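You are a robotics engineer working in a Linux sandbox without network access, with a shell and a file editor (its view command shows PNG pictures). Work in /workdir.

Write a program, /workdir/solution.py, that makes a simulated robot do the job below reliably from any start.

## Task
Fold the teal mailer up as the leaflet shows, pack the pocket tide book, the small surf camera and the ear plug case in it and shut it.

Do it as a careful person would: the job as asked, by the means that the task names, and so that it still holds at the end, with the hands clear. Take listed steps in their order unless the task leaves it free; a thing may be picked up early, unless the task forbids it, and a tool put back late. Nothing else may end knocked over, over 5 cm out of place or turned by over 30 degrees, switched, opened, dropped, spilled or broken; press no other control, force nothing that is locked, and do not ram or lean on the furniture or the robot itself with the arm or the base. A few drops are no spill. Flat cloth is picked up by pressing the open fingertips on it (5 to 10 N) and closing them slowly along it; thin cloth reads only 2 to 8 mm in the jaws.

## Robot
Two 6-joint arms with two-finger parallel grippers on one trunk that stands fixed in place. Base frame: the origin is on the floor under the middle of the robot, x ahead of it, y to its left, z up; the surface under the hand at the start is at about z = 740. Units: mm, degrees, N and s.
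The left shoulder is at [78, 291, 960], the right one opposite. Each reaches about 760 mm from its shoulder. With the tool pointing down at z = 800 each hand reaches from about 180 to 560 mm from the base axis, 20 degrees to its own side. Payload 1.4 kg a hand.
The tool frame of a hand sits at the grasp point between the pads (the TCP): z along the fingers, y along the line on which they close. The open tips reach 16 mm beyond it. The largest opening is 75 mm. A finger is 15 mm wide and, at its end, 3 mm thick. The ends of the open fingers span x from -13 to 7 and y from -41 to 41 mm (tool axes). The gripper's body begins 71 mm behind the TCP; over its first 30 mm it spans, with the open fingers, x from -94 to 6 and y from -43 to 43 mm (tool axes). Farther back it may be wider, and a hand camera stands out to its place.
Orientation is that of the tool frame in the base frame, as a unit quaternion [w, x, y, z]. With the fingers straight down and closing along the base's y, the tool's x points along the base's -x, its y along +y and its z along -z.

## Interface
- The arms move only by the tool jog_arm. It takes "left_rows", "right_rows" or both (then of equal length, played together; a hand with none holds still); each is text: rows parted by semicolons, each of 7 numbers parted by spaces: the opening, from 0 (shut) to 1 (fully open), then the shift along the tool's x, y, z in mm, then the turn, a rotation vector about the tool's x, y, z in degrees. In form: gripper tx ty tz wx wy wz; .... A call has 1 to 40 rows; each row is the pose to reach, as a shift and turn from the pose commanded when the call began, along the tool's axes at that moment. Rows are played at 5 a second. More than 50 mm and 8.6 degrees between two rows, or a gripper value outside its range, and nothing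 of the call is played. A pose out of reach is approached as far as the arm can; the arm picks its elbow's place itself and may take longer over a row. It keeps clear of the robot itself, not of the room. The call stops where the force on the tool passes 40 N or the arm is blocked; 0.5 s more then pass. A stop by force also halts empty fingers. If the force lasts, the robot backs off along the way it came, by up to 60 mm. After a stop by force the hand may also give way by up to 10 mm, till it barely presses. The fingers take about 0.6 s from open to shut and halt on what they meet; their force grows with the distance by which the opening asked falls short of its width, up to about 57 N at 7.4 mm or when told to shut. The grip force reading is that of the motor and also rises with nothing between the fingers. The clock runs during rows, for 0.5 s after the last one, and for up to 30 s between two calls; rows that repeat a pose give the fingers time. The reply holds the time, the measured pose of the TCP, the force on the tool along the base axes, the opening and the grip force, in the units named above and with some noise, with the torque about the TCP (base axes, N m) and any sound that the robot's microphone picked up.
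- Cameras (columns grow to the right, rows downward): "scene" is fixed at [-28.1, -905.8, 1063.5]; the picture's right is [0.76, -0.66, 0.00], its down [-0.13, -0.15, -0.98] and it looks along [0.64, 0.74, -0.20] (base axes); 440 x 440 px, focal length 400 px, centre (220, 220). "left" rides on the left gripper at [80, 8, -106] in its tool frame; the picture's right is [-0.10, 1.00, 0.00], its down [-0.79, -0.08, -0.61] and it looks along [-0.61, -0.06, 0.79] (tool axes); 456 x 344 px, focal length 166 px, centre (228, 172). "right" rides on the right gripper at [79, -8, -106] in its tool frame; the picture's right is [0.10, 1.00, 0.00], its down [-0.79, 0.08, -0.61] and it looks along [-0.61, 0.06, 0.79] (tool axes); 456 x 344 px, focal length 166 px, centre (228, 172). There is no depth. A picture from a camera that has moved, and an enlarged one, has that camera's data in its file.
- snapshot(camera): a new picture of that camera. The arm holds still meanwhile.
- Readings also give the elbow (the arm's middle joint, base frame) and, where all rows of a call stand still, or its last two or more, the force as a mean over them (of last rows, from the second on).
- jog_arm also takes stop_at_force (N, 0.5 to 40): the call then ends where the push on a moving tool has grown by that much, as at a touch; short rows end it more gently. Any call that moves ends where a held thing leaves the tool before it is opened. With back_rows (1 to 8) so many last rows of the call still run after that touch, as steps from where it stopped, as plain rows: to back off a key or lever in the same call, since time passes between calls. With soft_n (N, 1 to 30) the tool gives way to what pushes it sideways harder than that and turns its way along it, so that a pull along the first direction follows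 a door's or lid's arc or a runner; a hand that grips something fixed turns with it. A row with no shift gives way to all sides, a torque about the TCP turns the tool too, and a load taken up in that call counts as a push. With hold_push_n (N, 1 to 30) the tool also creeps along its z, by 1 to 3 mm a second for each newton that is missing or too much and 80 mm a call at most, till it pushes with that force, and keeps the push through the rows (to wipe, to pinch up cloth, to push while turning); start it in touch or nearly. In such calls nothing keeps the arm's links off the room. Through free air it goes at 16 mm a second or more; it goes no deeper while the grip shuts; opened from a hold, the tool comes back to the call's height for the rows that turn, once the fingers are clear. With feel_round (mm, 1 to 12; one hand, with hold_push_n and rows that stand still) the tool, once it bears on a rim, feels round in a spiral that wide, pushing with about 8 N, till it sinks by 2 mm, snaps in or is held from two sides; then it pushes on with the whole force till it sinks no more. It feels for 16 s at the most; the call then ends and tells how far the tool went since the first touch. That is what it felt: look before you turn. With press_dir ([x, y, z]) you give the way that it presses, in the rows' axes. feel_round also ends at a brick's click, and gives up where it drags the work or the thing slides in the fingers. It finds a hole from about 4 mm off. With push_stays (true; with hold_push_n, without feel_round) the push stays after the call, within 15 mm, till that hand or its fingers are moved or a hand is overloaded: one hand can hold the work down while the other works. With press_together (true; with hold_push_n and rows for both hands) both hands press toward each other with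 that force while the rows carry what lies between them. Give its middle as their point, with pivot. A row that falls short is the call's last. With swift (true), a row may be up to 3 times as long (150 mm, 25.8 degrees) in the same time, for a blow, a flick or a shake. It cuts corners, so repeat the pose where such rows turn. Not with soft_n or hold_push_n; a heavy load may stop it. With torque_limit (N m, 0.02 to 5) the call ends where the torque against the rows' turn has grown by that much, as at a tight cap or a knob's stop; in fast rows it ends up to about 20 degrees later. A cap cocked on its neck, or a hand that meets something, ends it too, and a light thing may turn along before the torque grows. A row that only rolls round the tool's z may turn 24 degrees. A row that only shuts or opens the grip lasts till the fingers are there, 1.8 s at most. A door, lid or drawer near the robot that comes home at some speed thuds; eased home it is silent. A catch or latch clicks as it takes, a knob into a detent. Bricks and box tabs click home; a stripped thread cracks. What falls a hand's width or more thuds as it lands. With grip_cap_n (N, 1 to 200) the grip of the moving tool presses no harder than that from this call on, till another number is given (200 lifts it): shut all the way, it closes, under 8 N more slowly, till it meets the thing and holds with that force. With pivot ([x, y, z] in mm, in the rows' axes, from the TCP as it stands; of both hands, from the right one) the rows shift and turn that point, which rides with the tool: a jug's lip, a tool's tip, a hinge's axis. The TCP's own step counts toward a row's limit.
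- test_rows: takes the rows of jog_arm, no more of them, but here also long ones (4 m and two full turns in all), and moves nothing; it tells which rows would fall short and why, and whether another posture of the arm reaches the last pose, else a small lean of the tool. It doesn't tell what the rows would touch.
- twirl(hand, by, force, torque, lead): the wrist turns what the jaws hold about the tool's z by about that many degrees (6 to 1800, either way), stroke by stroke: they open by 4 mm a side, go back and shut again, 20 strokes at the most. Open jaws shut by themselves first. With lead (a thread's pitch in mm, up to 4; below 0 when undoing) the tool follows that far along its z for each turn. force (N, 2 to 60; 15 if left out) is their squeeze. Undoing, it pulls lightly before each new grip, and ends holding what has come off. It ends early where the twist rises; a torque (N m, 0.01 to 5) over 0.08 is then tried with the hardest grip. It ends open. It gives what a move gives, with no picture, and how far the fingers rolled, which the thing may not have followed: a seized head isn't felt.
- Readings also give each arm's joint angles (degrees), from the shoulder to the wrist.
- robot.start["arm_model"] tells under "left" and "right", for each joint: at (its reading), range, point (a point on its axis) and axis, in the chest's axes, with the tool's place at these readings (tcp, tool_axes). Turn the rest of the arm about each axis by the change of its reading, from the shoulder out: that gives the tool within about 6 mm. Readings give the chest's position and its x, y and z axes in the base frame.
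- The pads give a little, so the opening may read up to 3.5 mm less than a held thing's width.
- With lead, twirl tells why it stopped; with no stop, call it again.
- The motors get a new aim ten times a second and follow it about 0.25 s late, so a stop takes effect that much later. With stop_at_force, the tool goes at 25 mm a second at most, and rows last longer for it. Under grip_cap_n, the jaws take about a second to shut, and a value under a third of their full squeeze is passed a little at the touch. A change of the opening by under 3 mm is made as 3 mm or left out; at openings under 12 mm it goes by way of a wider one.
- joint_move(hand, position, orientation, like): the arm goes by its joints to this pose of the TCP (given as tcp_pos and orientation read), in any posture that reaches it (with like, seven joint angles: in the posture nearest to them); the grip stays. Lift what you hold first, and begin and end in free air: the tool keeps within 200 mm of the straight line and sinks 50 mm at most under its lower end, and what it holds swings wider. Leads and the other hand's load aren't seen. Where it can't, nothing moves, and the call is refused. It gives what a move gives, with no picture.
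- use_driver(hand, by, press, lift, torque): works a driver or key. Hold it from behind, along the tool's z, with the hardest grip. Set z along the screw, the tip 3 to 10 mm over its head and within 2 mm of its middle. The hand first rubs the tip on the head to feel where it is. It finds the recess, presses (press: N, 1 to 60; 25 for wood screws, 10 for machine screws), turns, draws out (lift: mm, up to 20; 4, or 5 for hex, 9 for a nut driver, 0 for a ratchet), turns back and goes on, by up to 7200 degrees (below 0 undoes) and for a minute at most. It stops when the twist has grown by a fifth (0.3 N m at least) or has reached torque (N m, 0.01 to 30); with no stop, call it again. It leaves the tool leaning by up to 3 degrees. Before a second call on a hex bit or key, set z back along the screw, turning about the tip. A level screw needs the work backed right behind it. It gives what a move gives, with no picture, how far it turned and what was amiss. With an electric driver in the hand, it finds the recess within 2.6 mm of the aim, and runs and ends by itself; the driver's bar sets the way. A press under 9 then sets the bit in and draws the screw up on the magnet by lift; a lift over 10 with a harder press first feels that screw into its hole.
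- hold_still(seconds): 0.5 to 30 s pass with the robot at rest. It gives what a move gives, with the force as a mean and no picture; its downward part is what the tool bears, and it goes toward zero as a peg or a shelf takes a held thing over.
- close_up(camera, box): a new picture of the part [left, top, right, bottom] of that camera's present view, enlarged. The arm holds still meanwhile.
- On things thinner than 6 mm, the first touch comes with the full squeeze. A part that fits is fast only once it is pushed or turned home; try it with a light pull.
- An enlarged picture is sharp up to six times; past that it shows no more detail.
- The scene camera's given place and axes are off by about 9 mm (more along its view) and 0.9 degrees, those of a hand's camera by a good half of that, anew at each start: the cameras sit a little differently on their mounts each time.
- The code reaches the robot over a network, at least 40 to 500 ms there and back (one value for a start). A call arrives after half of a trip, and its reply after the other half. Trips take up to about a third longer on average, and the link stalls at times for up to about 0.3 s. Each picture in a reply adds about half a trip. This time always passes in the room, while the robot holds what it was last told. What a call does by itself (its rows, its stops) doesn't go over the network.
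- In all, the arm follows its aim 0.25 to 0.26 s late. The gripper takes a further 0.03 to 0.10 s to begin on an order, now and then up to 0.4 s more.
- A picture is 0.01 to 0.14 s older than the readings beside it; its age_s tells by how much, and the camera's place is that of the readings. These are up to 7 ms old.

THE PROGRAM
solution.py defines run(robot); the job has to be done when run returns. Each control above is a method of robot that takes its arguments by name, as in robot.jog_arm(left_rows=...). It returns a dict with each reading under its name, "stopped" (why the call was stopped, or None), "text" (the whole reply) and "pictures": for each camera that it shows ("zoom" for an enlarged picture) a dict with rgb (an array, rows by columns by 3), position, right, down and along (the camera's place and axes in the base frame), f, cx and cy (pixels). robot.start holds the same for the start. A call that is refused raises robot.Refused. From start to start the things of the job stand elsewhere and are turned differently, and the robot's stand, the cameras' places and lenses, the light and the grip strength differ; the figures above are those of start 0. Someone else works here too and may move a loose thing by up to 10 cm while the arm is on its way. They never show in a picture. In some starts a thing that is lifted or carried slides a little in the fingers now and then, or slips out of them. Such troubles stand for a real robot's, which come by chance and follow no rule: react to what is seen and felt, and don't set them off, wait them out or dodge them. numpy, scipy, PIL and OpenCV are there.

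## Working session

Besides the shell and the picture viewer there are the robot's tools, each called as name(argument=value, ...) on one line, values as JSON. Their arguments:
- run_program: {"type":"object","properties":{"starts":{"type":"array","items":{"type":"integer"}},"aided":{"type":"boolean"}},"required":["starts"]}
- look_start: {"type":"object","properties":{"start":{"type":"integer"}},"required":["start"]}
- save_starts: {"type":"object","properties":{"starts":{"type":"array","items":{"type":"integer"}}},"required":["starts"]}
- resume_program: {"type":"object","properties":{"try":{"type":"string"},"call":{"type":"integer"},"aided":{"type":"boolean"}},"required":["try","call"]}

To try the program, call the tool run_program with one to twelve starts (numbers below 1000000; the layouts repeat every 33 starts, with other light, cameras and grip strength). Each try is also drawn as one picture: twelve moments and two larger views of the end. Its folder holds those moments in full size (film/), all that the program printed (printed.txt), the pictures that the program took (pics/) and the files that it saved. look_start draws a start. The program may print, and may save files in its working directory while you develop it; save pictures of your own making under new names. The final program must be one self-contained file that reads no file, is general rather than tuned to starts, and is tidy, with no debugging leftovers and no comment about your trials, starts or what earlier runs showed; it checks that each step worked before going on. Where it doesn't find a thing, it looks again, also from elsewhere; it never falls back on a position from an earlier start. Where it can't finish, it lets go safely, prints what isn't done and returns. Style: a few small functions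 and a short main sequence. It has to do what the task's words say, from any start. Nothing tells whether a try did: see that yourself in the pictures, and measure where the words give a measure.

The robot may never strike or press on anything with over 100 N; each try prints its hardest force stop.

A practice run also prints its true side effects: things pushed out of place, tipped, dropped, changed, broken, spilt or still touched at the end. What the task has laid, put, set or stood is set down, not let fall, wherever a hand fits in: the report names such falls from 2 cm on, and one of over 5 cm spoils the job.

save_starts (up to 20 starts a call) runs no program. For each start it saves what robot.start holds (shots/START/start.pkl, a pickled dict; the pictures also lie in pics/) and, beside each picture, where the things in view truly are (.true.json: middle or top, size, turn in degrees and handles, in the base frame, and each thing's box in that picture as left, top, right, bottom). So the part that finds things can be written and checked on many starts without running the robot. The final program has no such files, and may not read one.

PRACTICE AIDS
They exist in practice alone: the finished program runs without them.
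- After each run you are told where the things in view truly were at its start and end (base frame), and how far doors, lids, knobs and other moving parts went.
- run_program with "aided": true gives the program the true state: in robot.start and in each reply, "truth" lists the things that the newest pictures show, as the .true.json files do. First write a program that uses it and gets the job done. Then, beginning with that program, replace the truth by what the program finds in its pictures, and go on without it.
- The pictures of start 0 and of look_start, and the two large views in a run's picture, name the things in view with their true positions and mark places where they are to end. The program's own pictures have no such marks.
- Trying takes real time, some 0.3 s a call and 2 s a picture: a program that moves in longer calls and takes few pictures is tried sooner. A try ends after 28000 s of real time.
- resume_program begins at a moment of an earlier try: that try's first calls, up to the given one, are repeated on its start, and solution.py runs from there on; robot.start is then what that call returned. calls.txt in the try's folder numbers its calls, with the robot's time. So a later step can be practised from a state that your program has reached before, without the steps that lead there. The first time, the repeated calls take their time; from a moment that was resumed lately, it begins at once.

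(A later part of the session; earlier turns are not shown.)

```bash
cd /workdir; ls; ls dev; wc -l dev/*.py; cmp solution.py final_136.py && echo same
```

```text
__pycache__
dev
dev_070
dev_109
dev_119
dev_120
dev_ctx6_backup
final_121.py
final_125.py
final_133.py
final_136.py
pics
runs
shots
solution.py
start0
v
aid.py
aid0.py
an1.py
an2.py
an3.py
br.sh
cal.pkl
core.py
e1.py
e10.py
e11.py
e12.py
e13.py
e14.py
e15.py
e16.py
e17.py
e18.py
e19.py
e2.py
e20.py
e21.py
e22.py
e23.py
e24.py
e25.py
e26.py
e27.py
e28.py
e3.py
e30.py
e31.py
e32.py
e33.py
e34.py
e35.py
e4.py
e5.py
e6.py
e7.py
e8.py
e9.py
ed.py
edges.json
fin.py
fit0.py
fold.py
inside.py
items.py
leaf.py
lg.sh
lib0.py
lid.py
main.py
mk.sh
model.py
off.py
ov.py
p1.py
p2.py
p3.py
p4.py
rs.sh
sg.sh
sheet.py
side.py
slide.py
sm.py
smoke.py
st.sh
stand.py
survey.py
t1.py
t10.py
t11.py
t12.py
t12b.py
t12c.py
t13.py
t14.py
t14b.py
t14c.py
t15.py
t16.py
t17.py
t18.py
t19.py
t2.py
t20.py
t21.py
t22.py
t23.py
t24.py
t25.py
t26.py
t27.py
t28.py
t29.py
t3.py
t30.py
t31.py
t32.py
t33.py
t34.py
t35.py
t36.py
t37.py
t38.py
t39.py
t4.py
t40.py
t41.py
t42.py
t43.py
t44.py
t45.py
t46.py
t47.py
t5.py
t50.py
t51.py
t52.py
t53.py
t54.py
t55.py
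t56.py
t6.py
t7.py
t8.py
t9.py
u.py
vis.py
x1.py
x2.py
   151 dev/aid.py
    13 dev/aid0.py
    24 dev/an1.py
    18 dev/an2.py
    29 dev/an3.py
   289 dev/core.py
    29 dev/e1.py
    13 dev/e10.py
    36 dev/e11.py
    23 dev/e12.py
    20 dev/e13.py
    27 dev/e14.py
    29 dev/e15.py
    37 dev/e16.py
    13 dev/e17.py
    17 dev/e18.py
    35 dev/e19.py
    18 dev/e2.py
    13 dev/e20.py
    24 dev/e21.py
    18 dev/e22.py
    19 dev/e23.py
    21 dev/e24.py
    11 dev/e25.py
    20 dev/e26.py
    10 dev/e27.py
     4 dev/e28.py
    16 dev/e3.py
    18 dev/e30.py
    22 dev/e31.py
     5 dev/e32.py
     4 dev/e33.py
     5 dev/e34.py
    13 dev/e35.py
    36 dev/e4.py
    23 dev/e5.py
    29 dev/e6.py
    20 dev/e7.py
    24 dev/e8.py
    32 dev/e9.py
     8 dev/ed.py
    48 dev/fin.py
    71 dev/fit0.py
   242 dev/fold.py
    14 dev/inside.py
   155 dev/items.py
    51 dev/leaf.py
    74 dev/lib0.py
   115 dev/lid.py
   327 dev/main.py
    89 dev/model.py
    76 dev/off.py
    29 dev/ov.py
    71 dev/p1.py
    39 dev/p2.py
    75 dev/p3.py
   136 dev/p4.py
    13 dev/sheet.py
     9 dev/side.py
    75 dev/slide.py
    29 dev/sm.py
    39 dev/smoke.py
    86 dev/stand.py
    91 dev/survey.py
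    12 dev/t1.py
    18 dev/t10.py
    25 dev/t11.py
    16 dev/t12.py
    18 dev/t12b.py
    12 dev/t12c.py
    27 dev/t13.py
    17 dev/t14.py
    23 dev/t14b.py
    10 dev/t14c.py
     8 dev/t15.py
     6 dev/t16.py
    16 dev/t17.py
    13 dev/t18.py
    19 dev/t19.py
    16 dev/t2.py
     6 dev/t20.py
    19 dev/t21.py
    11 dev/t22.py
    10 dev/t23.py
    25 dev/t24.py
     9 dev/t25.py
    13 dev/t26.py
    14 dev/t27.py
    19 dev/t28.py
    29 dev/t29.py
    18 dev/t3.py
    22 dev/t30.py
    26 dev/t31.py
    10 dev/t32.py
    19 dev/t33.py
    15 dev/t34.py
    12 dev/t35.py
     6 dev/t36.py
    19 dev/t37.py
    25 dev/t38.py
     7 dev/t39.py
    10 dev/t4.py
    15 dev/t40.py
    18 dev/t41.py
    13 dev/t42.py
    28 dev/t43.py
    34 dev/t44.py
    25 dev/t45.py
    14 dev/t46.py
    27 dev/t47.py
    11 dev/t5.py
     7 dev/t50.py
    14 dev/t51.py
    20 dev/t52.py
    14 dev/t53.py
    18 dev/t54.py
    12 dev/t55.py
    16 dev/t56.py
    25 dev/t6.py
     8 dev/t7.py
    15 dev/t8.py
    15 dev/t9.py
    14 dev/u.py
   259 dev/vis.py
     8 dev/x1.py
    11 dev/x2.py
  4411 total
same
```

```bash
cd /workdir; cat dev/main.py; cat dev/stand.py
```

```text
# ---------------------------------------------------------------- the job

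class Job:
    """The arms and what is known of the things on the table."""

    def __init__(self, robot):
        self.robot, self.arms = robot, both_arms(robot)
        self.mailer, self.edge, self.wood, self.places, self.views = None, None, None, dict.fromkeys(SIZES), []
        self.coming, self.height, self.from_side, self.tries = {}, 0, False, 0

    def expect(self, angles, height=0, from_side=False):
        """Note which creases the step at hand changes, to what, and how to look at them; give the frame to work in."""
        self.coming, self.height, self.from_side = angles, height, from_side
        return Station(self.mailer)

    def enough(self, angle):
        """The angle that a fold must have; a little less will do after two tries."""
        return angle - 5 * (self.tries > 1)

    def see(self):
        """Look at the mailer with both hands' cameras, and measure its place and the creases at hand."""
        views = self.views = []
        for arm in self.arms:
            park(arm.other)
            arm.jump(viewpoint(arm, self.mailer, self.height))
            views.append(look(arm, UPPER if self.coming or self.mailer["back"] > 45 else WHOLE))
            if self.from_side:
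                arm.jump(raised(side_point(arm, self.mailer), 80), 0.5)
                arm.move(side_point(arm, self.mailer), rest=5)
                views.append(look(arm, UPPER))
                arm.move(raised(arm.aim, 80), rest=0)
        park(self.arms[1])
        self.mailer = compare(self, views, fit_mailer(views, self.mailer, self.coming))
        return self.mailer

    def withdraw(self):
        """Set down what is carried, let go and bring both hands clear, whatever stops a single move."""
        for arm in 2 * sorted(self.arms, key=lambda arm: (arm.taken_at is not None, -arm.at[2, 2])):
            self.attempt(arm.relax)
            for _ in range(4):
                if arm.taken_at is not None and arm.width > 30:
                    self.attempt(put_back, arm)
            arm.taken_at = None
            if arm.at[2, 3] < TABLE + 225:
                opening = min(arm.width + 14, 75) if arm.width > 1.5 else 0
                self.attempt(arm.move, (arm.at, opening), rest=3, grip_cap_n=200)
                for back, up in ((12, 0), (28, 40), (20, 60)):
                    self.attempt(arm.move, (raised(backed(arm.at, back), up), opening), speed=60, rest=0)
            self.attempt(park, arm)

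    def attempt(self, action, *details, **options):
        """What an action gives, or None where it ran into trouble."""
        try:
            return action(*details, **options)
        except Exception as trouble:
            note("TROUBLE", getattr(action, "__name__", ""), trouble if isinstance(trouble, (Trouble, self.robot.Refused)) else __import__("traceback").format_exc()[-600:])

    def achieve(self, what, step, *details):
        """Repeat a step, from a safe state, till it tells that it worked; tell whether it did."""
        self.coming, self.height, self.from_side = {}, 0, False
        for self.tries in range(5):
            worked = self.attempt(step, self, *details)
            if worked:
                note("OK", what, "t%.0f" % _LAST["t"])
                return True
            note("AGAIN", what)
            if worked is None:
                self.withdraw()
                if self.mailer:
                    self.attempt(self.see)
        return False


def look_round(job):
    """Find the blank, the table's edge and, roughly, the things to pack."""
    job.mailer, views = survey(job.arms, job.tries)
    job.wood = wood_colour(views)
    job.edge = table_edge(views, job.wood)
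    job.places = {name: spot(name, views, job.edge, job.wood) for name in SIZES}
    surveyed(job)
    return True


def find(job, name, packing=False):
    """The arm for a thing, and its grasp as seen from just above it (None where it cannot be had so)."""
    place, job.places[name], empty = job.places[name], None, []
    mailer = vec(job.mailer["x"], job.mailer["y"], 175 if job.mailer["back"] > 45 else 0)       # the hand would hit it
    for tries in range(8):
        if place is None or np.linalg.norm(place[:2] - mailer[:2]) < mailer[2]:
            views = [view for arm in job.arms for view in overview(arm, tries // 2)]
            place = spot(name, views, job.edge, job.wood, [mailer] + empty)
            if place is None:
                empty = []
                continue
        arm = job.arms[0 if place[1] > 40 else 1]
        park(arm.other)
        if arm.width < 70:
            arm.move((arm.aim, 75), rest=3)
        view = job.attempt(hover, arm, place)
        before, place = place, view and locate(name, view, place, job.wood)
        if place is None:
            empty.append((*before[:2], 40))
        elif np.linalg.norm(place[:2] - before[:2]) < 25:
            item_truth(job, name, place)
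            job.places[name] = place
            return arm, *grasp(arm, name, place, packing)
    raise Trouble(f"the {name} was not found")


def waiting_place(job, arm, name):
    """A free place at the side, from which the thing can be packed later."""
    others = [place[:2] for other, place in job.places.items() if other != name and place is not None]
    x = max(job.edge + 90, 345)
    for place in [(x + ahead, aside) for aside in ((560, 650) if arm.side > 0 else (-340, -420)) for ahead in (0, 100)]:
        if all(np.linalg.norm(vec(*place) - other) > 92 for other in others):
            return vec(*place, 90 if name == "camera" else 0)
    raise Trouble(f"there is no room for the {name}")


def set_aside(job, name, anyway=False):
    """Take a thing out of the space that folding needs."""
    if not anyway and job.places[name] is not None and not -315 < job.places[name][1] < 535:
        return True
    arm, T, width = find(job, name)
    if T is None:
        raise Trouble(f"the {name} is out of reach")
    goal, place = waiting_place(job, arm, name), job.places[name]
    hand = np.degrees(np.arctan2(T[1, 1], T[0, 1])) - 90
    job.places[name] = None
    take(arm, name, T, width)
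    down = on_table(*goal[:2], (90 if width == 40 else 0) - hand) @ inv(on_table(*place[:2], 0)) @ T
    arm.move(raised(T, 30), raised(down, 30), speed=150)
    set_down(arm, down)
    job.places[name] = goal
    park(arm)
    return True


def bring_blank(job):
    """Slide the flat blank, stroke by stroke, to where it is folded, lid to the left."""
    ahead = max(job.edge - 248, 0)
    goal, turning = vec(400 + ahead, 80 - 0.6 * ahead, 0), vec(405 + ahead, 135 - ahead, 0)
    wanted, workable = vec(18, 25, 8), vec(40, 70, 20)
    for strokes in range(6):
        mailer = job.see()
        place = vec(mailer["x"], mailer["y"], wrap(mailer["yaw"]))
        if np.all(np.abs(place - goal) < np.minimum(wanted * (1 + 0.25 * max(strokes - 2, 0) + job.tries), workable)):
            return True
        corners, places = stroke(job.arms, place, goal if abs(place[2]) < 30 else turning, job.edge)
        if corners is None:
            return np.all(np.abs(place - goal) < workable)
        note("stroke", place, places[-1])
        slide(job.arms, corners, places, job.edge)
        job.mailer = Mailer(*places[-1])
    return False


def loosen_front(job):
    if job.mailer["front"] < 11:
        break_front(*job.arms, job.expect({"front": 18}))
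    return job.see()["front"] >= 11


def raise_back(job):
    if job.mailer["back"] < 78:
        fold_back(*job.arms, job.expect({"back": 86}), job.mailer["back"])
        job.mailer = job.mailer.but({("back ear", 1): -15, ("back ear", -1): -15})
    return job.see()["back"] >= 78


def raise_front(job):
    if job.mailer["front"] < job.enough(80):
        fold_front(*job.arms[::-1], job.expect({"front": 86, "back": 84}), 13 + 3 * job.tries)
    return job.see()["front"] >= job.enough(80)


def face_front(job):
    """See to it that the mailer stands in its working place, with its front wall toward the robot."""
    goal = Mailer(max(job.edge + 112, 432), 104, -90)

    def in_place():
        ahead, aside = (job.mailer.frame - goal.frame)[:2, 3]
        return -20 < ahead < 45 and abs(aside) < 30 and abs(wrap(job.mailer["yaw"] + 90)) < 7

    if not in_place():
        job.expect({})
        set_mailer(job.arms[0], job.mailer, goal.frame)
        job.mailer = job.mailer.but({name: goal[name] for name in ("x", "y", "yaw")})
        job.see()
    return in_place()


def facing(job, step, *details):
    """A step that needs the mailer in its working place."""
    return face_front(job) and step(job, *details)


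def fold_ears(job, arm):
    """Fold the two ears on the arm's side in, and set the walls upright again."""
    ears = [("front ear", -arm.side), ("back ear", -arm.side)]
    station = job.expect({**dict.fromkeys(ears, 90), "front": 84, "back": 88}, from_side=True)
    hold_floor(arm.other, station)
    for end, ear in zip((-1, 1), ears):
        if job.mailer[ear] < job.enough(87):
            fold_ear(arm, station, end, 155 + 4 * end + 3 * job.tries)
    erect(arm, station, 1, low=True)
    erect(arm, station, -1)
    park(arm)
    release_floor(arm.other, station)
    mailer = job.see()
    return min(mailer[ear] for ear in ears) >= job.enough(87) and min(mailer["front"], mailer["back"]) >= job.enough(80)


def raise_outer(job, arm):
    """Fold a side wall up; where that has tipped the back wall over, set that upright again."""
    outer = ("outer", -arm.side)
    station = job.expect({outer: 33, "back": 87})
    is_up = job.mailer[outer] >= 20
    arm = job.arms[0] if is_up else arm
    hold_floor(arm.other, station)
    if is_up:
        erect(arm, station.shifted(2 * X), 1)
    else:
        raise_side(arm, station)
    park(arm)
    release_floor(arm.other, station)
    mailer = job.see()
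    return mailer[outer] >= 20 and mailer["back"] >= job.enough(83)


def roll_inner(job, arm):
    """Fold a side wall's inner half down over the ears, till its tabs hold it."""
    wall = [(part, -arm.side) for part in ("outer", "top", "inner")]
    station = job.expect({**dict.fromkeys(wall, 90), "back": 89})
    if job.mailer[wall[0]] < 84:
        hold_floor(arm.other, station)
        roll_wall(arm, station)
        release_floor(arm.other, station)
        if not job.attempt(lock_wall, arm, station):
            hold_floor(arm.other, station)      # a loose wall clings to the jaws
            arm.move((arm.at, 75), rest=3, grip_cap_n=200)
            raise Trouble("the tabs did not click")
        job.mailer = job.mailer.but({"front": 89})
        if job.see()[wall[0]] < 84:
            return False
    job.mailer = job.mailer.but(dict.fromkeys(wall + [(ear, -arm.side) for ear in ("front ear", "back ear")], 90))
    return True


def pack(job, name):
    """Put a thing into the mailer, and see that it lies there."""
    if not (job.tries and lies_in(name, job.arms[0], Station(job.mailer), job.wood)):
        arm, T, width = find(job, name, packing=True)
        if T is None:
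            set_aside(job, name, anyway=True)
            return False
        job.places[name] = None
        take(arm, name, T, width)
        stow(arm, Station(job.mailer), name)
    found = lies_in(name, job.arms[0], Station(job.see()), job.wood)
    for each in SIZES if name == "camera" else (): item_truth(job, each, None)
    return found


def bend_tuck(job):
    station = job.expect({"lid": 0, "tuck": 78}, 130)
    if job.mailer["tuck"] < job.enough(66):
        hold_wall(job.arms[0], station)
        fold_tuck(job.arms[1], station, job.mailer["tuck"], 130)
        park(job.arms[1])
        release_wall(job.arms[0])
    return job.see()["tuck"] >= job.enough(66)


def bend_wing(job, arm):
    wing = ("wing", -arm.side)
    station = job.expect({"lid": 0, "tuck": job.mailer["tuck"], wing: 95}, 130)
    if job.mailer[wing] < job.enough(86):
        hold_wall(arm.other, station)
        fold_wing(arm, station, 156 + 5 * (job.mailer[wing] > 70))
        park(arm)
        release_wall(arm.other)
    return job.see()[wing] >= job.enough(86)


def shut(job):
    """Shut the lid, and see that it stays down once the hands have left it."""
    home = shut_lid(job.arms[1], job.expect({"lid": 90, "tuck": 90}, from_side=True), job.mailer["lid"], job.mailer["tuck"])
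    mailer = job.see()
    ajar, down = (cover(job.views, mailer.but({"lid": lid, "tuck": 180 - lid})) for lid in (86, 90))
    return home and mailer["lid"] > 86 and ajar < down + 50


def steps(job):
    """The leaflet's steps in their order: each one's name, function and details."""
    left, right = job.arms
    yield "finding the mailer", look_round
    for name in sorted(SIZES, key=lambda name: 0 if job.places[name] is None else -abs(job.places[name][1])):
        yield f"setting the {name} aside", set_aside, name
    yield "placing the blank", bring_blank
    yield "loosening the front wall", loosen_front
    yield "raising the back wall", raise_back
    yield "raising the front wall", raise_front
    yield "turning the mailer", face_front
    for arm in (left, right):
        yield f"folding the {arm.name} ears", facing, fold_ears, arm
    for arm in (left, right):
        yield f"raising the {arm.name} outer wall", facing, raise_outer, arm
    for arm in (right, left):
        yield f"locking the {arm.name} inner wall", facing, roll_inner, arm
    for name in SIZES:
        yield f"packing the {name}", facing, pack, name
    yield "folding the tuck flap", facing, bend_tuck
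    for arm in (right, left):
        yield f"folding the lid's {arm.name} wing", facing, bend_wing, arm
    yield "shutting the lid", shut


def run(robot):
    job = Job(robot)
    to_do = staged(job, steps(job))
    for step in to_do:
        if not job.achieve(*step):
            job.withdraw()
            print("Not done:", "; ".join(name for name, *_ in [step, *to_do]))
            return
    print("The mailer is folded, packed and shut.")
# ---------------------------------------------------------------- the leaflet's stand

# the face, from the left end of its foot: x along the foot, y up the slope, z toward the reader
FACE = pose(turn(-90 * Z) @ turn(60 * X), 3 * Z)
FACE_SIZE = vec(420, 305)


def paperness(rgb, wood):
    """1 where a pixel is bluer than wood and not dark, else 0."""
    red, green, blue = np.moveaxis(rgb / wood, -1, 0)
    return np.clip((blue - 1.1 * green) / 0.06, 0, 1) * (green > 0.3)


def face_outline(inset):
    """Points round the leaflet's face, so far within its edge."""
    shares = np.linspace(0.03, 0.97, 24)
    near, far = np.full(2, inset), FACE_SIZE - inset
    points = [(share * FACE_SIZE[0], y, 0) for y in (near[1], far[1]) for share in shares]
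    return apply(FACE, points + [(x, share * FACE_SIZE[1], 0) for x in (near[0], far[0]) for share in shares])


def fit_stand(view, wood):
    """The stand's place (x, y, yaw): where paper best ends at its outline; or None."""
    place = vec(640, -140, 0)
    for step, counts in ((20, (13, 12, 8)), (8, (4, 4, 4)), (3, (4, 4, 4))):
        grid = np.meshgrid(*[np.arange(-count, count + 1) for count in counts])
        places = place + np.stack(grid, -1).reshape(-1, 3) * step * (1, 1, 0.2)
        frames = np.array([on_table(*place) for place in places])
        outlines = [face_outline(inset) @ frames[:, :3, :3].transpose(0, 2, 1) + frames[:, None, :3, 3] for inset in (step, -step)]
        within, beyond = (paperness(view.colours(view.pixels(outline)), wood) for outline in outlines)
        contrast = np.nan_to_num(within - beyond).mean(1)
        place = places[contrast.argmax()]
    note("  stand", place, "%.2f" % contrast.max())
    return place if contrast.max() > 0.2 else None


def see_stand(arm, wood):
    """Look for the stand, if need be from several places."""
    park(arm.other)
    for pitch, y in ((24, -300), (34, -240), (14, -350)):
        arm.jump(pose(slanted(arm.side, 0, pitch), (425, y, 1015)))
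        place = fit_stand(look(arm), wood)
        if place is not None:
            break
    park(arm)
    return place


def push_stand(arm, place, distance):
    """Push the left end of the stand back with the fingertips; it turns about its right end."""
    frame = on_table(*place)
    start = frame @ pose(slanted(arm.side, 0, 45), (22, -35, 40))
    near, end = (pose(p=frame[:3, 0] * ahead) @ start for ahead in (-30, distance))
    arm.move((arm.aim, 0), rest=3)
    arm.jump(raised(backed(near, 40), 50))
    arm.move(near, speed=80, rest=0)
    arm.move((end, 0, 1.5 * frame[:3, 0]), speed=35, rest=3)
    arm.move(backed(end, 25), raised(backed(end, 130), 30), rest=0)
    park(arm)


def hooking(place, up, slant, dip):
    """Fingers in behind the left edge of the face, their straight side toward it, slanted off its plane and dipped."""
    R = turn(slant * Y) @ turn(-dip * Z) @ np.array([Z, -Y, X]).T
    return on_table(*place) @ FACE @ pose(R, (0, up, -22)) @ pose(p=42 * Z)


def pull_stand(arms, place, distance):
    """Hook the stand's left edge, with the hand that lies flattest to the face, and draw that end forward."""
    way = -on_table(*place)[:3, 0] * (distance + 18)
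    for slant, up, dip, arm in itertools.product(range(10, 56, 5), (80, 100, 115), (15, 0, 30, -10), arms):
        start = hooking(place, up, slant, dip)
        end = pose(p=way) @ start
        poses = [backed(start, 75), start, end, backed(pose(p=-0.1 * way) @ end, 75)]
        hull = np.concatenate([apply(T, HULL) for T in poses])
        if all(arm.reaches(T) for T in poses) and np.all(hull[:, 2] > TABLE + np.where(hull[:, 1] > -10, 85, 15)):
            break
    else:
        raise Trouble("the leaflet is out of reach")
    note("  hook", arm.name, slant, up, dip)
    arm.move((arm.aim, 0), rest=3)
    arm.jump(raised(backed(start, 110), 110))
    arm.move(poses[0], speed=80, rest=0)
    arm.move(start, (end, 0, 1.5 * unit(way)), speed=35, rest=3)
    arm.move(pose(p=-0.1 * way) @ end, poses[3], raised(poses[3], 110), speed=80, rest=0)
    park(arm)
```

```bash
cd /workdir; cat dev/core.py
```

```text
import copy
import itertools
import re

import numpy as np
import cv2
from scipy.optimize import least_squares
from scipy.spatial.transform import Rotation

TABLE = 740.0
X, Y, Z = np.eye(3)
FLIP = np.diag([-1.0, 1.0, -1.0])
TIP = np.array([2.0, 0.0, 16.0])                      # middle of the fingers' ends, tool frame
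LOW = np.array([-148, -88, 2, -88, 2, -118.0])
HIGH = np.array([173, 118, 175, 88, 178, 118.0])
STIFFNESS = np.array([80, 80, 80, 10, 10, 10.0])      # N m / rad
FRICTION = np.array([0.27, 0.95, 0.55, 0.45, 0.6, 0.45])  # degrees by which a moving joint trails
HULL = np.array([(0, 0, 0)] + [(x, y, z) for x in (-96, 4) for y in (-43, 43) for z in (-87, -180)]
                + [(100, y, z) for y in (-25, 25) for z in (-105, -150)])  # corners of the hand and its camera


class Trouble(Exception):
    """A step did not work."""


# ---------------------------------------------------------------- geometry

def vec(*values):
    return np.array(values, float)


def unit(v):
    return v / np.linalg.norm(v)


def turn(rotvec):
    """Rotation matrix of a rotation vector in degrees."""
    return cv2.Rodrigues(np.radians(np.asarray(rotvec, float)))[0]


def turn_of(R):
    return np.degrees(Rotation.from_matrix(R).as_rotvec())


def pose(R=np.eye(3), p=(0, 0, 0)):
    T = np.eye(4)
    T[:3, :3], T[:3, 3] = R, p
    return T


def small(x):
    """Pose of a shift and a rotation vector."""
    return pose(turn(x[3:6]), x[:3])


def inv(T):
    return pose(T[:3, :3].T, -T[:3, :3].T @ T[:3, 3])


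def apply(T, points):
    return np.asarray(points, float) @ T[:3, :3].T + T[:3, 3]


def wrap(degrees):
    return (degrees + 180) % 360 - 180


def on_table(x, y, yaw):
    return pose(turn(yaw * Z), (x, y, TABLE))


def forward(side, q):
    """Pose of the fingers' ends, and the joints' points and axes."""
    R, p = np.eye(3), vec(60, 300 * side, 960)
    points, axes = [], []
    for axis, angle, link in zip((-side * Z, Y, Y, Y, side * X, side * Z), q - vec(0, 0, 90, 90, 90, 0),
                                 ((20, 0, 0), (0, 0, 264), (245, 0, 60), (0, 0, -74), (0, 0, 0), (-44, 0, -166.3))):
        points.append(p)
        axes.append(R @ axis)
        R = R @ turn(axis * angle)
        p = p + R @ link
    return pose(R @ FLIP, p + R @ FLIP @ TIP), np.array(points), np.array(axes)


def inverse(side, T):
    """Joint angles for a pose of the fingers' ends; NaN where it is too far."""
    w = apply(T, -TIP - (44, 0, 166.3)) - (60, 300 * side, 960)
    swing = np.arctan2(w[1], w[0])
    pitch, tilt, roll = Rotation.from_matrix(turn(-np.degrees(swing) * Z) @ T[:3, :3] @ FLIP).as_euler("YXZ")
    r, z = np.hypot(w[0], w[1]) - 20 + 74 * np.sin(pitch), w[2] + 74 * np.cos(pitch)
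    span, upper, fore = np.hypot(r, z), 264, np.hypot(245, 60)
    if not 100 < span < upper + fore:
        return np.full(6, np.nan)
    shoulder = np.arctan2(r, z) - np.arccos((upper ** 2 + span ** 2 - fore ** 2) / (2 * upper * span))
    elbow = np.pi - np.arccos((upper ** 2 + fore ** 2 - span ** 2) / (2 * upper * fore)) + np.arctan2(60, 245)
    return np.degrees([-side * swing, shoulder, elbow, pitch - shoulder - elbow + np.pi,
                       side * tilt + np.pi / 2, side * roll])


def between(A, B, share):
    R = A[:3, :3] @ turn(share * turn_of(A[:3, :3].T @ B[:3, :3]))
    return pose(R, A[:3, 3] + share * (B[:3, 3] - A[:3, 3]))


# ---------------------------------------------------------------- arms

class Arm:
    """One arm, moved in true coordinates: its calibration, friction and give are allowed for."""

    def __init__(self, robot, name):
        self.robot, self.name, self.side = robot, name, 1 if name == "left" else -1
        self.errors = np.zeros(18)          # joint offsets, base shift and turn, camera turn, hand shift
        self.stated = self.lens = None      # the camera's pose in the frame of the fingers' ends, as told and as found
        self.clicks = 0                     # how many were heard so far
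        self.read(robot.start)
        self.sent = self.sensed
        self.aim, self.opening = self.at, self.width
        self.force, self.drag = np.zeros(3), np.zeros(6)
        self.taken_at = None                # where the thing in the jaws was picked up
        self.bearing = np.zeros(3)          # where on the hand the force acts

    def read(self, reply):
        w, x, y, z = reply[self.name + "_orientation"]
        self.sensed = pose(Rotation.from_quat([x, y, z, w]).as_matrix(), reply[self.name + "_tcp_pos"]) @ pose(p=TIP)
        self.q = inverse(self.side, self.sensed)
        self.width = reply[self.name + "_grip_width"]
        self.clicks += "".join(re.findall("heard:.*", reply.get("text", ""))).count("click")

    def true_pose(self, q, errors):
        return self.mount(errors) @ forward(self.side, q + errors[:6])[0] @ pose(p=errors[15:])

    def mount(self, errors):
        foot = pose(p=(60, 300 * self.side, 900))
        return foot @ small(errors[6:12]) @ inv(foot)

    @property
    def at(self):
        return self.true_pose(self.q, self.errors)

    def camera(self, q):
        return self.true_pose(q, self.errors) @ pose(turn(self.errors[12:15])) @ self.lens

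    def joints(self, T):
        return inverse(self.side, inv(self.mount(self.errors)) @ T @ pose(p=-self.errors[15:])) - self.errors[:6]

    def reaches(self, T, elbow=32):
        """Whether the joints allow the pose, with the hand clear of the robot's body."""
        q, hull = self.joints(T), apply(T, HULL)
        on_body = (hull[:, 0] < 185) & (hull[:, 2] < 860) & (np.abs(hull[:, 1]) < 470)
        return bool(np.all((q > LOW + 5) & (q < HIGH - 5)) and q[2] > elbow and not on_body.any())

    def within(self, T):
        """The pose, tilted about the fingers' ends as far as the arm needs to get there."""
        across = unit(np.cross(Z, T[:3, 3] - (60, 300 * self.side, 0)))
        for angle in sorted(range(-40, 41, 2), key=abs):
            for axis in (T[:3, 1], across):
                tilted = pose(turn(angle * axis) @ T[:3, :3], T[:3, 3])
                if self.reaches(tilted):
                    return tilted
        raise Trouble(f"the {self.name} hand cannot reach {T[:3, 3].round()}")

    def command(self, T, force, before):
        """The pose to command so that the fingers' ends come to T and push with this force."""
        q = self.joints(T)
        if np.isnan(q).any():
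            raise Trouble(f"the {self.name} hand cannot reach {T[:3, 3].round()}")
        self.drag = np.clip(self.drag + np.nan_to_num(q - self.joints(before)) / 0.25, -1, 1)
        tool, points, axes = forward(self.side, q)
        torque = np.cross(axes, apply(tool, self.bearing) - points) @ force / 1000
        return forward(self.side, q + np.degrees(torque / STIFFNESS) + FRICTION * self.drag)[0]

    def plan(self, way, speed):
        """Commanded poses and openings, row by row, along way points (pose, opening, force)."""
        rows = []
        for point in way:
            T, opening, force = (tuple(point) + (None, None))[:3] if isinstance(point, tuple) else (point, None, None)
            opening = self.opening if opening is None else opening
            force = np.zeros(3) if force is None else np.asarray(force, float)
            T, A, F, before = self.within(T), self.aim, self.force, self.aim
            travel = np.linalg.norm(T[:3, 3] - A[:3, 3] + (force - F) * (2, 2, 1.2))
            twist = np.linalg.norm(turn_of(A[:3, :3].T @ T[:3, :3]))
            strain = twist + 1.4 * np.linalg.norm(force - F)
            count = int(np.ceil(max(travel / (speed / 5), twist / (speed / 12), strain / 5, 1)))
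            for k in range(1, count + 1):
                step = between(A, T, k / count)
                rows.append((self.command(step, F + (force - F) * k / count, before), opening))
                before = step
            self.aim, self.opening, self.force = T, opening, force
        return rows

    def text(self, rows):
        """Rows in the form that jog_arm takes."""
        back = inv(self.sent @ pose(p=-TIP))
        steps = [(back @ T @ pose(p=-TIP), opening) for T, opening in rows]
        return "; ".join(" ".join(f"{v:.3f}" for v in (min(opening / 75, 1), *T[:3, 3], *turn_of(T[:3, :3])))
                         for T, opening in steps)

    def move(self, *way, speed=120, rest=1, **options):
        """Go along way points, each a pose or (pose, opening, force), and rest there for so many rows."""
        return play({self: self.plan(way, speed)}, rest, **options)

    def follow(self, *way, speed=60, limit=3, pushes=1):
        """Push along way points (pose, opening, force) one by one, adding the force that the hand's lag calls for."""
        extra = np.zeros(3)
        for T, opening, force in way:
            for _ in range(pushes):
                self.move((T, opening, force + extra), speed=speed)
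                _, points, axes = forward(self.side, self.q)
                levers, lag = np.cross(axes, self.sensed[:3, 3] - points), (self.aim - self.at)[:3, 3]
                extra = extra + 0.6 * np.linalg.solve(levers.T / STIFFNESS @ levers / 1000, lag)
                extra *= limit / max(np.linalg.norm(extra), limit)
                if lag @ unit(force) < 6:
                    break

    def jump(self, T, settle=1.2):
        """Go by the joints, through free air; this also puts the commanded pose beyond doubt."""
        self.force, self.drag = np.zeros(3), np.zeros(6)
        T = self.within(T)
        q = self.joints(T)
        sent = forward(self.side, q)[0]
        x, y, z, w = Rotation.from_matrix(sent[:3, :3]).as_quat()
        for _ in range(3):
            stop = self.robot.joint_move(hand=self.name, position=apply(sent, -TIP).tolist(), orientation=[w, x, y, z],
                                         like=np.insert(q, 2, 0).tolist())["stopped"]
            self.sent, self.aim = sent, T
            self.wait(settle)
            if not stop:
                return
            self.give_up_aim()
            if q[2] > 60 or self.at[2, 3] < TABLE + 70:     # else it was the friction of a stretched arm, read as a force
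                break
        raise Trouble(stop)

    def wait(self, seconds):
        reply = self.robot.hold_still(seconds=seconds)
        self.read(reply)
        watch(reply, [self])

    def relax(self):
        """Stop pushing: command the pose that the hand has."""
        self.aim, self.force, self.bearing = self.at, np.zeros(3), np.zeros(3)
        play({self: [(between(self.sent, self.sensed, k / 5), self.opening) for k in range(1, 6)]}, 0)

    def give_up_aim(self):
        """After a stop, the robot's commanded pose is the measured one."""
        self.sent, self.aim, self.force = self.sensed, self.at, np.zeros(3)


def play(plans, rest=1, may_stop=False, **options):
    """Play the planned rows of one or both arms together; a stop is trouble unless it is allowed for."""
    count = max(len(rows) for rows in plans.values()) + rest
    plans = {arm: rows + rows[-1:] * (count - len(rows)) for arm, rows in plans.items()}
    first = next(iter(plans))
    both = (first, first.other)
    for _ in range(20):
        reply = first.robot.jog_arm(**{arm.name + "_rows": arm.text(rows[:40]) for arm, rows in plans.items()}, **options)
        for arm in both:
            arm.read(reply)
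        stop = reply["stopped"] or ""
        short = max(map(float, sum(re.findall(r"short by ([\d.]+) mm and ([\d.]+)", reply["text"]), ("0",))))
        if "left the tool" in stop and first.taken_at is None:      # the card sprang out of the jaws: go on from there
            done = min(int(re.search(r"row (\d+)", stop)[1]), len(plans[first])) - 1
            left = len(plans[first]) - done
            for arm in both:
                rows = plans[arm][done:] if arm in plans else [(arm.sent, arm.opening)] * left
                arm.sent = arm.sensed
                plans[arm] = [(between(arm.sent, rows[0][0], share), rows[0][1]) for share in (0.25, 0.5, 0.75)] + rows
        elif stop or short > 5:
            for arm in both if stop else plans:
                arm.give_up_aim()
            if may_stop:
                watch(reply, list(plans))
                return reply
            raise Trouble(stop or "a hand fell short of its way") from watch(reply, list(plans))
        else:
            for arm, rows in plans.items():
                arm.sent, plans[arm] = rows[:40][-1][0], rows[40:]
        watch(reply, list(plans))
        if not plans[first]:
            return reply
    raise Trouble("a move was stopped again and again")


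def both_arms(robot):
    left, right = Arm(robot, "left"), Arm(robot, "right")
    left.other, right.other = right, left
    return left, right
```

```bash
cd /workdir; cat dev/slide.py dev/survey.py dev/model.py
```

```text
# ---------------------------------------------------------------- sliding the flat blank

# pairs of opposite inner corners, each with its way out, and the sense of turning that the pair drives best
NOTCHES = [((136, -56), (1, -1), (-136, 56), (-1, 1), 1), ((136, 56), (1, 1), (-136, -56), (-1, -1), -1),
           ((78, 218), (1, 0.4), (-136, -56), (-1, -1), -1), ((-78, 218), (-1, 0.4), (136, -56), (1, -1), 1)]


def upright(arm, point):
    """The most upright pose in which the fingers' ends reach a point, if possible with a well bent elbow, or None."""
    away = np.degrees(np.arctan2(point[1] - 300 * arm.side, point[0] - 60))
    for elbow, pitch in [(55, pitch) for pitch in sorted(range(-20, 31, 2), key=abs)] + [(45, 32), (45, 36), (36, 40)]:
        T = pose(turn(0.7 * away * Z) @ slanted(arm.side, 0, pitch), point)
        if arm.reaches(T, elbow) and arm.reaches(raised(T, 45)):
            return T


def squeezing(arms, place, corners, edge, gap=5):
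    """Both hands' poses in two opposite corners of the blank, if they can be there."""
    points = apply(on_table(*place), [(*(corner + gap * vec(*out)), 1.5) for corner, out in corners])
    poses = [upright(arm, point) for arm, point in zip(arms, points)]
    if poses[0] is None or poses[1] is None or min(T[0, 3] for T in poses) < edge + 15:
        return None
    apart = poses[0][:3, 3] - poses[1][:3, 3]
    return poses if apart[1] > 0.3 * abs(apart[0]) else None


def room(place):
    """How far the flat blank stays from the robot's axis."""
    return np.linalg.norm(apply(on_table(*place), RIM)[:, :2], axis=1).min()


def stroke(arms, start, goal, edge):
    """The pair of corners and the blank's places with which it gets nearest to the goal in one go."""
    best = (10, None, None)
    change = vec(goal[0] - start[0], goal[1] - start[1], wrap(goal[2] - start[2]))
    for a, a_out, b, b_out, sense in NOTCHES:
        most = 180 if sense * change[2] > 0 else 50
        for corners in (((a, a_out), (b, b_out)), ((b, b_out), (a, a_out))):
            if squeezing(arms, start, corners, edge, 13) is None:
                continue
            places = [start]
            for part in (change * (1, 1, 0), np.clip(change[2], -most, most) * Z):
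                count = int(np.linalg.norm(part * (1, 1, 2.5)) / 12) + 1
                for _ in range(count):
                    place = places[-1] + part / count
                    if squeezing(arms, place, corners, edge) is None or room(place) < min(room(start), 112):
                        break
                    places.append(place)
            gain = np.linalg.norm((places[-1] - start) * (1, 1, 2.5))
            if gain > best[0] + 10:
                best = (gain, corners, places)
    return best[1:]


def slide(arms, corners, places, edge):
    """Cage the blank between two fingertips in its corners and take it along."""
    for arm, T in zip(arms, squeezing(arms, places[0], corners, edge, 13)):
        touch(arm, T, -3 * Z, above=45)
    level = {arm: max((arm.at - arm.aim)[2, 3] - 4, 0) for arm in arms}       # where the table felt higher than reckoned
    rows = {arm: [] for arm in arms}
    for index, place in enumerate(places):
        poses = squeezing(arms, place, corners, edge)
        for arm, T, other in zip(arms, poses, poses[::-1]):
            heading = unit(T[:3, 3] - arm.aim[:3, 3] + 1e-3 * X) * (1, 1, 0)
            outward = max(heading @ unit(T[:3, 3] - (60, 300 * arm.side, TABLE)), 0)        # that way a finger digs in
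            force = 2 * heading + unit(other[:3, 3] - T[:3, 3]) - 3 * (1 - outward) * Z
            rows[arm] += arm.plan([(raised(T, level[arm]), 0, force)], 55 if index else 30)
        count = max(len(part) for part in rows.values())
        rows = {arm: part + part[-1:] * (count - len(part)) for arm, part in rows.items()}
    play(rows, rest=2)
    away = squeezing(arms, places[-1], corners, edge - 20, 13) or poses
    play({arm: arm.plan([raised(T, 3 + level[arm])], 40) + arm.plan([raised(T, 45)], 100)
          for arm, T in zip(arms, away)})




# ---------------------------------------------------------------- surveying

def slanted(side, lean, pitch=0, roll=0):
    """Fingers down, leaning in from the arm's own side, tipped forward by pitch and rolled."""
    return turn(-side * lean * X) @ turn(-pitch * Y) @ turn(-side * roll * Z) @ FLIP


def park(arm):
    T = pose(slanted(arm.side, 0, 5), (270, 380 * arm.side, 975))
    if np.abs(arm.aim - T).max() > 0.1:
        arm.jump(T, 0.5)


def overview(arm, tries=0):
    """Three pictures that show all of the table on the arm's side; each further try looks from elsewhere."""
    views, y = [], (310, 255, 350)[tries % 3] * arm.side
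    for pitch, x, z in ((-12, 290, 920), (20, 440, 1000)):
        arm.jump(pose(slanted(arm.side, 0, pitch), (x, y, z)))
        views.append(look(arm))
    park(arm)
    arm.wait(0.7)
    return views + [look(arm)]


def viewpoint(arm, mailer, height=0):
    """A pose from which the camera looks down on the mailer, at a point this high above its floor."""
    R = turn(-35 * arm.side * Z) @ slanted(arm.side, 0, 14 + height / 7)
    x, y = np.clip((mailer["x"], mailer["y"]), (300, -150), (560, 300))
    return pose(R, (x - 55, y + 37 * arm.side, TABLE + 268))


def side_point(arm, mailer):
    """A pose from which the camera looks at the mailer from the side, low over the table."""
    R = turn(24 * arm.side * Z) @ slanted(arm.side, 70, 0, 90)
    return pose(R, (mailer["x"] - 5, mailer["y"] + 190 * arm.side, TABLE + 130))


def calibration_views(arm, mailer, tries):
    """Look at the flat blank from many postures; each further try looks from elsewhere."""
    middle = np.clip(apply(mailer.frame, (0, 60, 0)), (360, -40, 0), (470, 120, 999)) + (0, 30, -20)[tries % 3] * arm.side * Y
    poses = [pose(slanted(arm.side, *slant), middle + vec(*shift) * (1, arm.side, 1)) for *slant, shift in (
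        (0, 0, 0, (-90, 60, 180)), (25, 20, 0, (-40, 0, 130)), (0, 25, 50, (-20, 70, 150)), (15, 0, 100, (0, 40, 140)),
        (50, 0, 85, (20, 20, 130)), (40, -10, 40, (-40, 60, 110)), (65, 15, 0, (-50, 90, 100)), (35, 0, -25, (-70, 10, 130)))]
    views, zooms = [], []
    arm.move((arm.aim, 75), rest=3)
    for T in poses + [viewpoint(arm, Mailer(*middle[:2], 0))]:
        arm.jump(T)
        zooms.append(arm.robot.close_up(camera=arm.name, box=[150, 102, 306, 220])["pictures"]["zoom"])
        views.append(look(arm))
    park(arm)
    sight_fingers(arm, zooms)
    return views


def wood_colour(views):
    """The colour of the bare table."""
    rgb = np.stack([table_map(views, lambda rgb: rgb[..., channel], TABLE, 8)[35:60, 20:160] for channel in range(3)], -1)
    return np.median(rgb[tealness(rgb) < -0.03], 0)


def is_wood(rgb, wood):
    red, green, blue = np.moveaxis(rgb / wood, -1, 0)
    return (red > 0.68) & (np.abs(green - red) < 0.2) & (blue < red + 0.35)


def table_edge(views, wood):
    """How far ahead the table begins."""
    bare = table_map(views, lambda rgb: np.where(tealness(rgb) > 0.08, 0, is_wood(rgb, wood) - 0.5), TABLE, 4)[:75]
    return 104 + 4 * np.cumsum(bare[:, 110:290].sum(1)).argmin()


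def survey(arms, tries):
    """Find the flat blank and the table's edge, and calibrate both arms."""
    for arm in arms:
        arm.stated = arm.lens = inv(arm.sensed) @ camera_pose(arm.robot.start["pictures"][arm.name])
        park(arm)
    wide = [view for arm in arms for view in overview(arm, tries)]
    mailer = find_blank(wide)
    if mailer is None:
        raise Trouble("the mailer is not in sight")
    views = [view for arm in arms for view in calibration_views(arm, mailer, tries)]
    for _ in range(2):
        placed = [view for view in views if place_camera(view, mailer)]
        mailer = calibrate(arms, placed, mailer)
        for view in views + wide:
            view.at = view.arm.camera(view.q)
    if min(sum(view.arm is arm for view in placed) for arm in arms) < 6:
        raise Trouble("the mailer did not show clearly")
    return mailer, wide
# ---------------------------------------------------------------- the mailer

BOARD = 2.8


def box(x0, x1, y0, y1):
    return [(x0, y0), (x1, y0), (x1, y1), (x0, y1)]


def panels():
    """Each panel's parent, a point on its crease, the way it extends from there, and its outline.

    The mailer's frame lies under the middle of its floor: x to its right, y toward the lid."""
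    tuck = [(75, 221.7), (75, 258), (72, 269), (65, 276), (55, 279)]
    table = {"floor": (None, (0, 0), X, box(-90.7, 90.7, -54, 54)),
             "front": ("floor", (0, -54), -Y, box(-87.4, 87.4, -117, -54)),
             "back": ("floor", (0, 54), Y, box(-87.4, 87.4, 54, 117)),
             "lid": ("back", (0, 117), Y, box(-80.5, 80.5, 117, 221.7)),
             "tuck": ("lid", (0, 221.7), Y, tuck + [(-x, y) for x, y in tuck[::-1]])}
    ear = vec((87.4, 57.5), (133, 57.5), (136, 60), (136, 100), (111, 113.5), (87.4, 115))
    wing = vec((80, 118), (92, 121), (105, 130), (118, 144), (131, 163), (131, 196), (80, 213))
    inner = vec((160.5, -51), (222.5, -49), (222.5, 49), (160.5, 51))
    for s in (1, -1):
        for name, parent, crease, shape in (("front ear", "front", 87.4, ear * (1, -1)), ("back ear", "back", 87.4, ear),
                                            ("wing", "lid", 79.6, wing), ("outer", "floor", 90.7, box(90.7, 153.8, -56, 56)),
                                            ("top", ("outer", s), 153.8, box(153.8, 160.5, -52, 52)),
                                            ("inner", ("top", s), 160.5, inner)):
            table[name, s] = (parent, (s * crease, 0), s * X, np.asarray(shape) * (s, 1))
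    return {name: (parent, vec(*at, BOARD / 2), way, np.c_[shape, np.full(len(shape), BOARD / 2)])
            for name, (parent, at, way, shape) in table.items()}


PANELS = panels()
CREASES = [name for name in PANELS if name != "floor"]


class Mailer:
    """Where the mailer lies and how far each crease is folded."""

    def __init__(self, x, y, yaw):
        self.state = {"x": x, "y": y, "yaw": yaw, **{name: 0.0 for name in CREASES}}

    def __getitem__(self, name):
        return self.state[name]

    def but(self, changes):
        other = Mailer(0, 0, 0)
        other.state = {**self.state, **changes}
        return other

    @property
    def frame(self):
        return on_table(self["x"], self["y"], self["yaw"])

    def poses(self):
        """For each panel, the pose that takes its points on the flat blank to where they are now."""
        poses = {"floor": self.frame}
        for name in CREASES:
            parent, at, way, _ = PANELS[name]
            R = turn(self[name] * vec(way[1], -way[0], 0))
            poses[name] = poses[parent] @ pose(R, at - R @ at)
        return poses

    def shapes(self):
        return {name: apply(T, PANELS[name][3]) for name, T in self.poses().items()}


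def rim_points(step=6):
    """Points along the edges of all panels: their panel, place, and the way out of the panel."""
    owners, points, outs = [], [], []
    for index, (_, _, _, shape) in enumerate(PANELS.values()):
        for a, b in zip(shape, np.roll(shape, -1, 0)):
            count, out = int(np.linalg.norm(b - a) / step), unit(np.cross(b - a, Z))
            for k in range(count):
                owners.append(index)
                points.append(a + (b - a) * (k + 0.5) / count)
                outs.append(out * np.sign(out @ (a - shape.mean(0))))
    return np.array(owners), np.array(points), np.array(outs)


RIM_OWNER, RIM, RIM_OUT = rim_points()


def rim(mailer, points=RIM):
    """Where these points, one for each of the rim's, are on the folded mailer."""
    T = np.array(list(mailer.poses().values()))[RIM_OWNER]
    return np.einsum("nij,...nj->...ni", T[:, :3, :3], points) + T[:, :3, 3]
```

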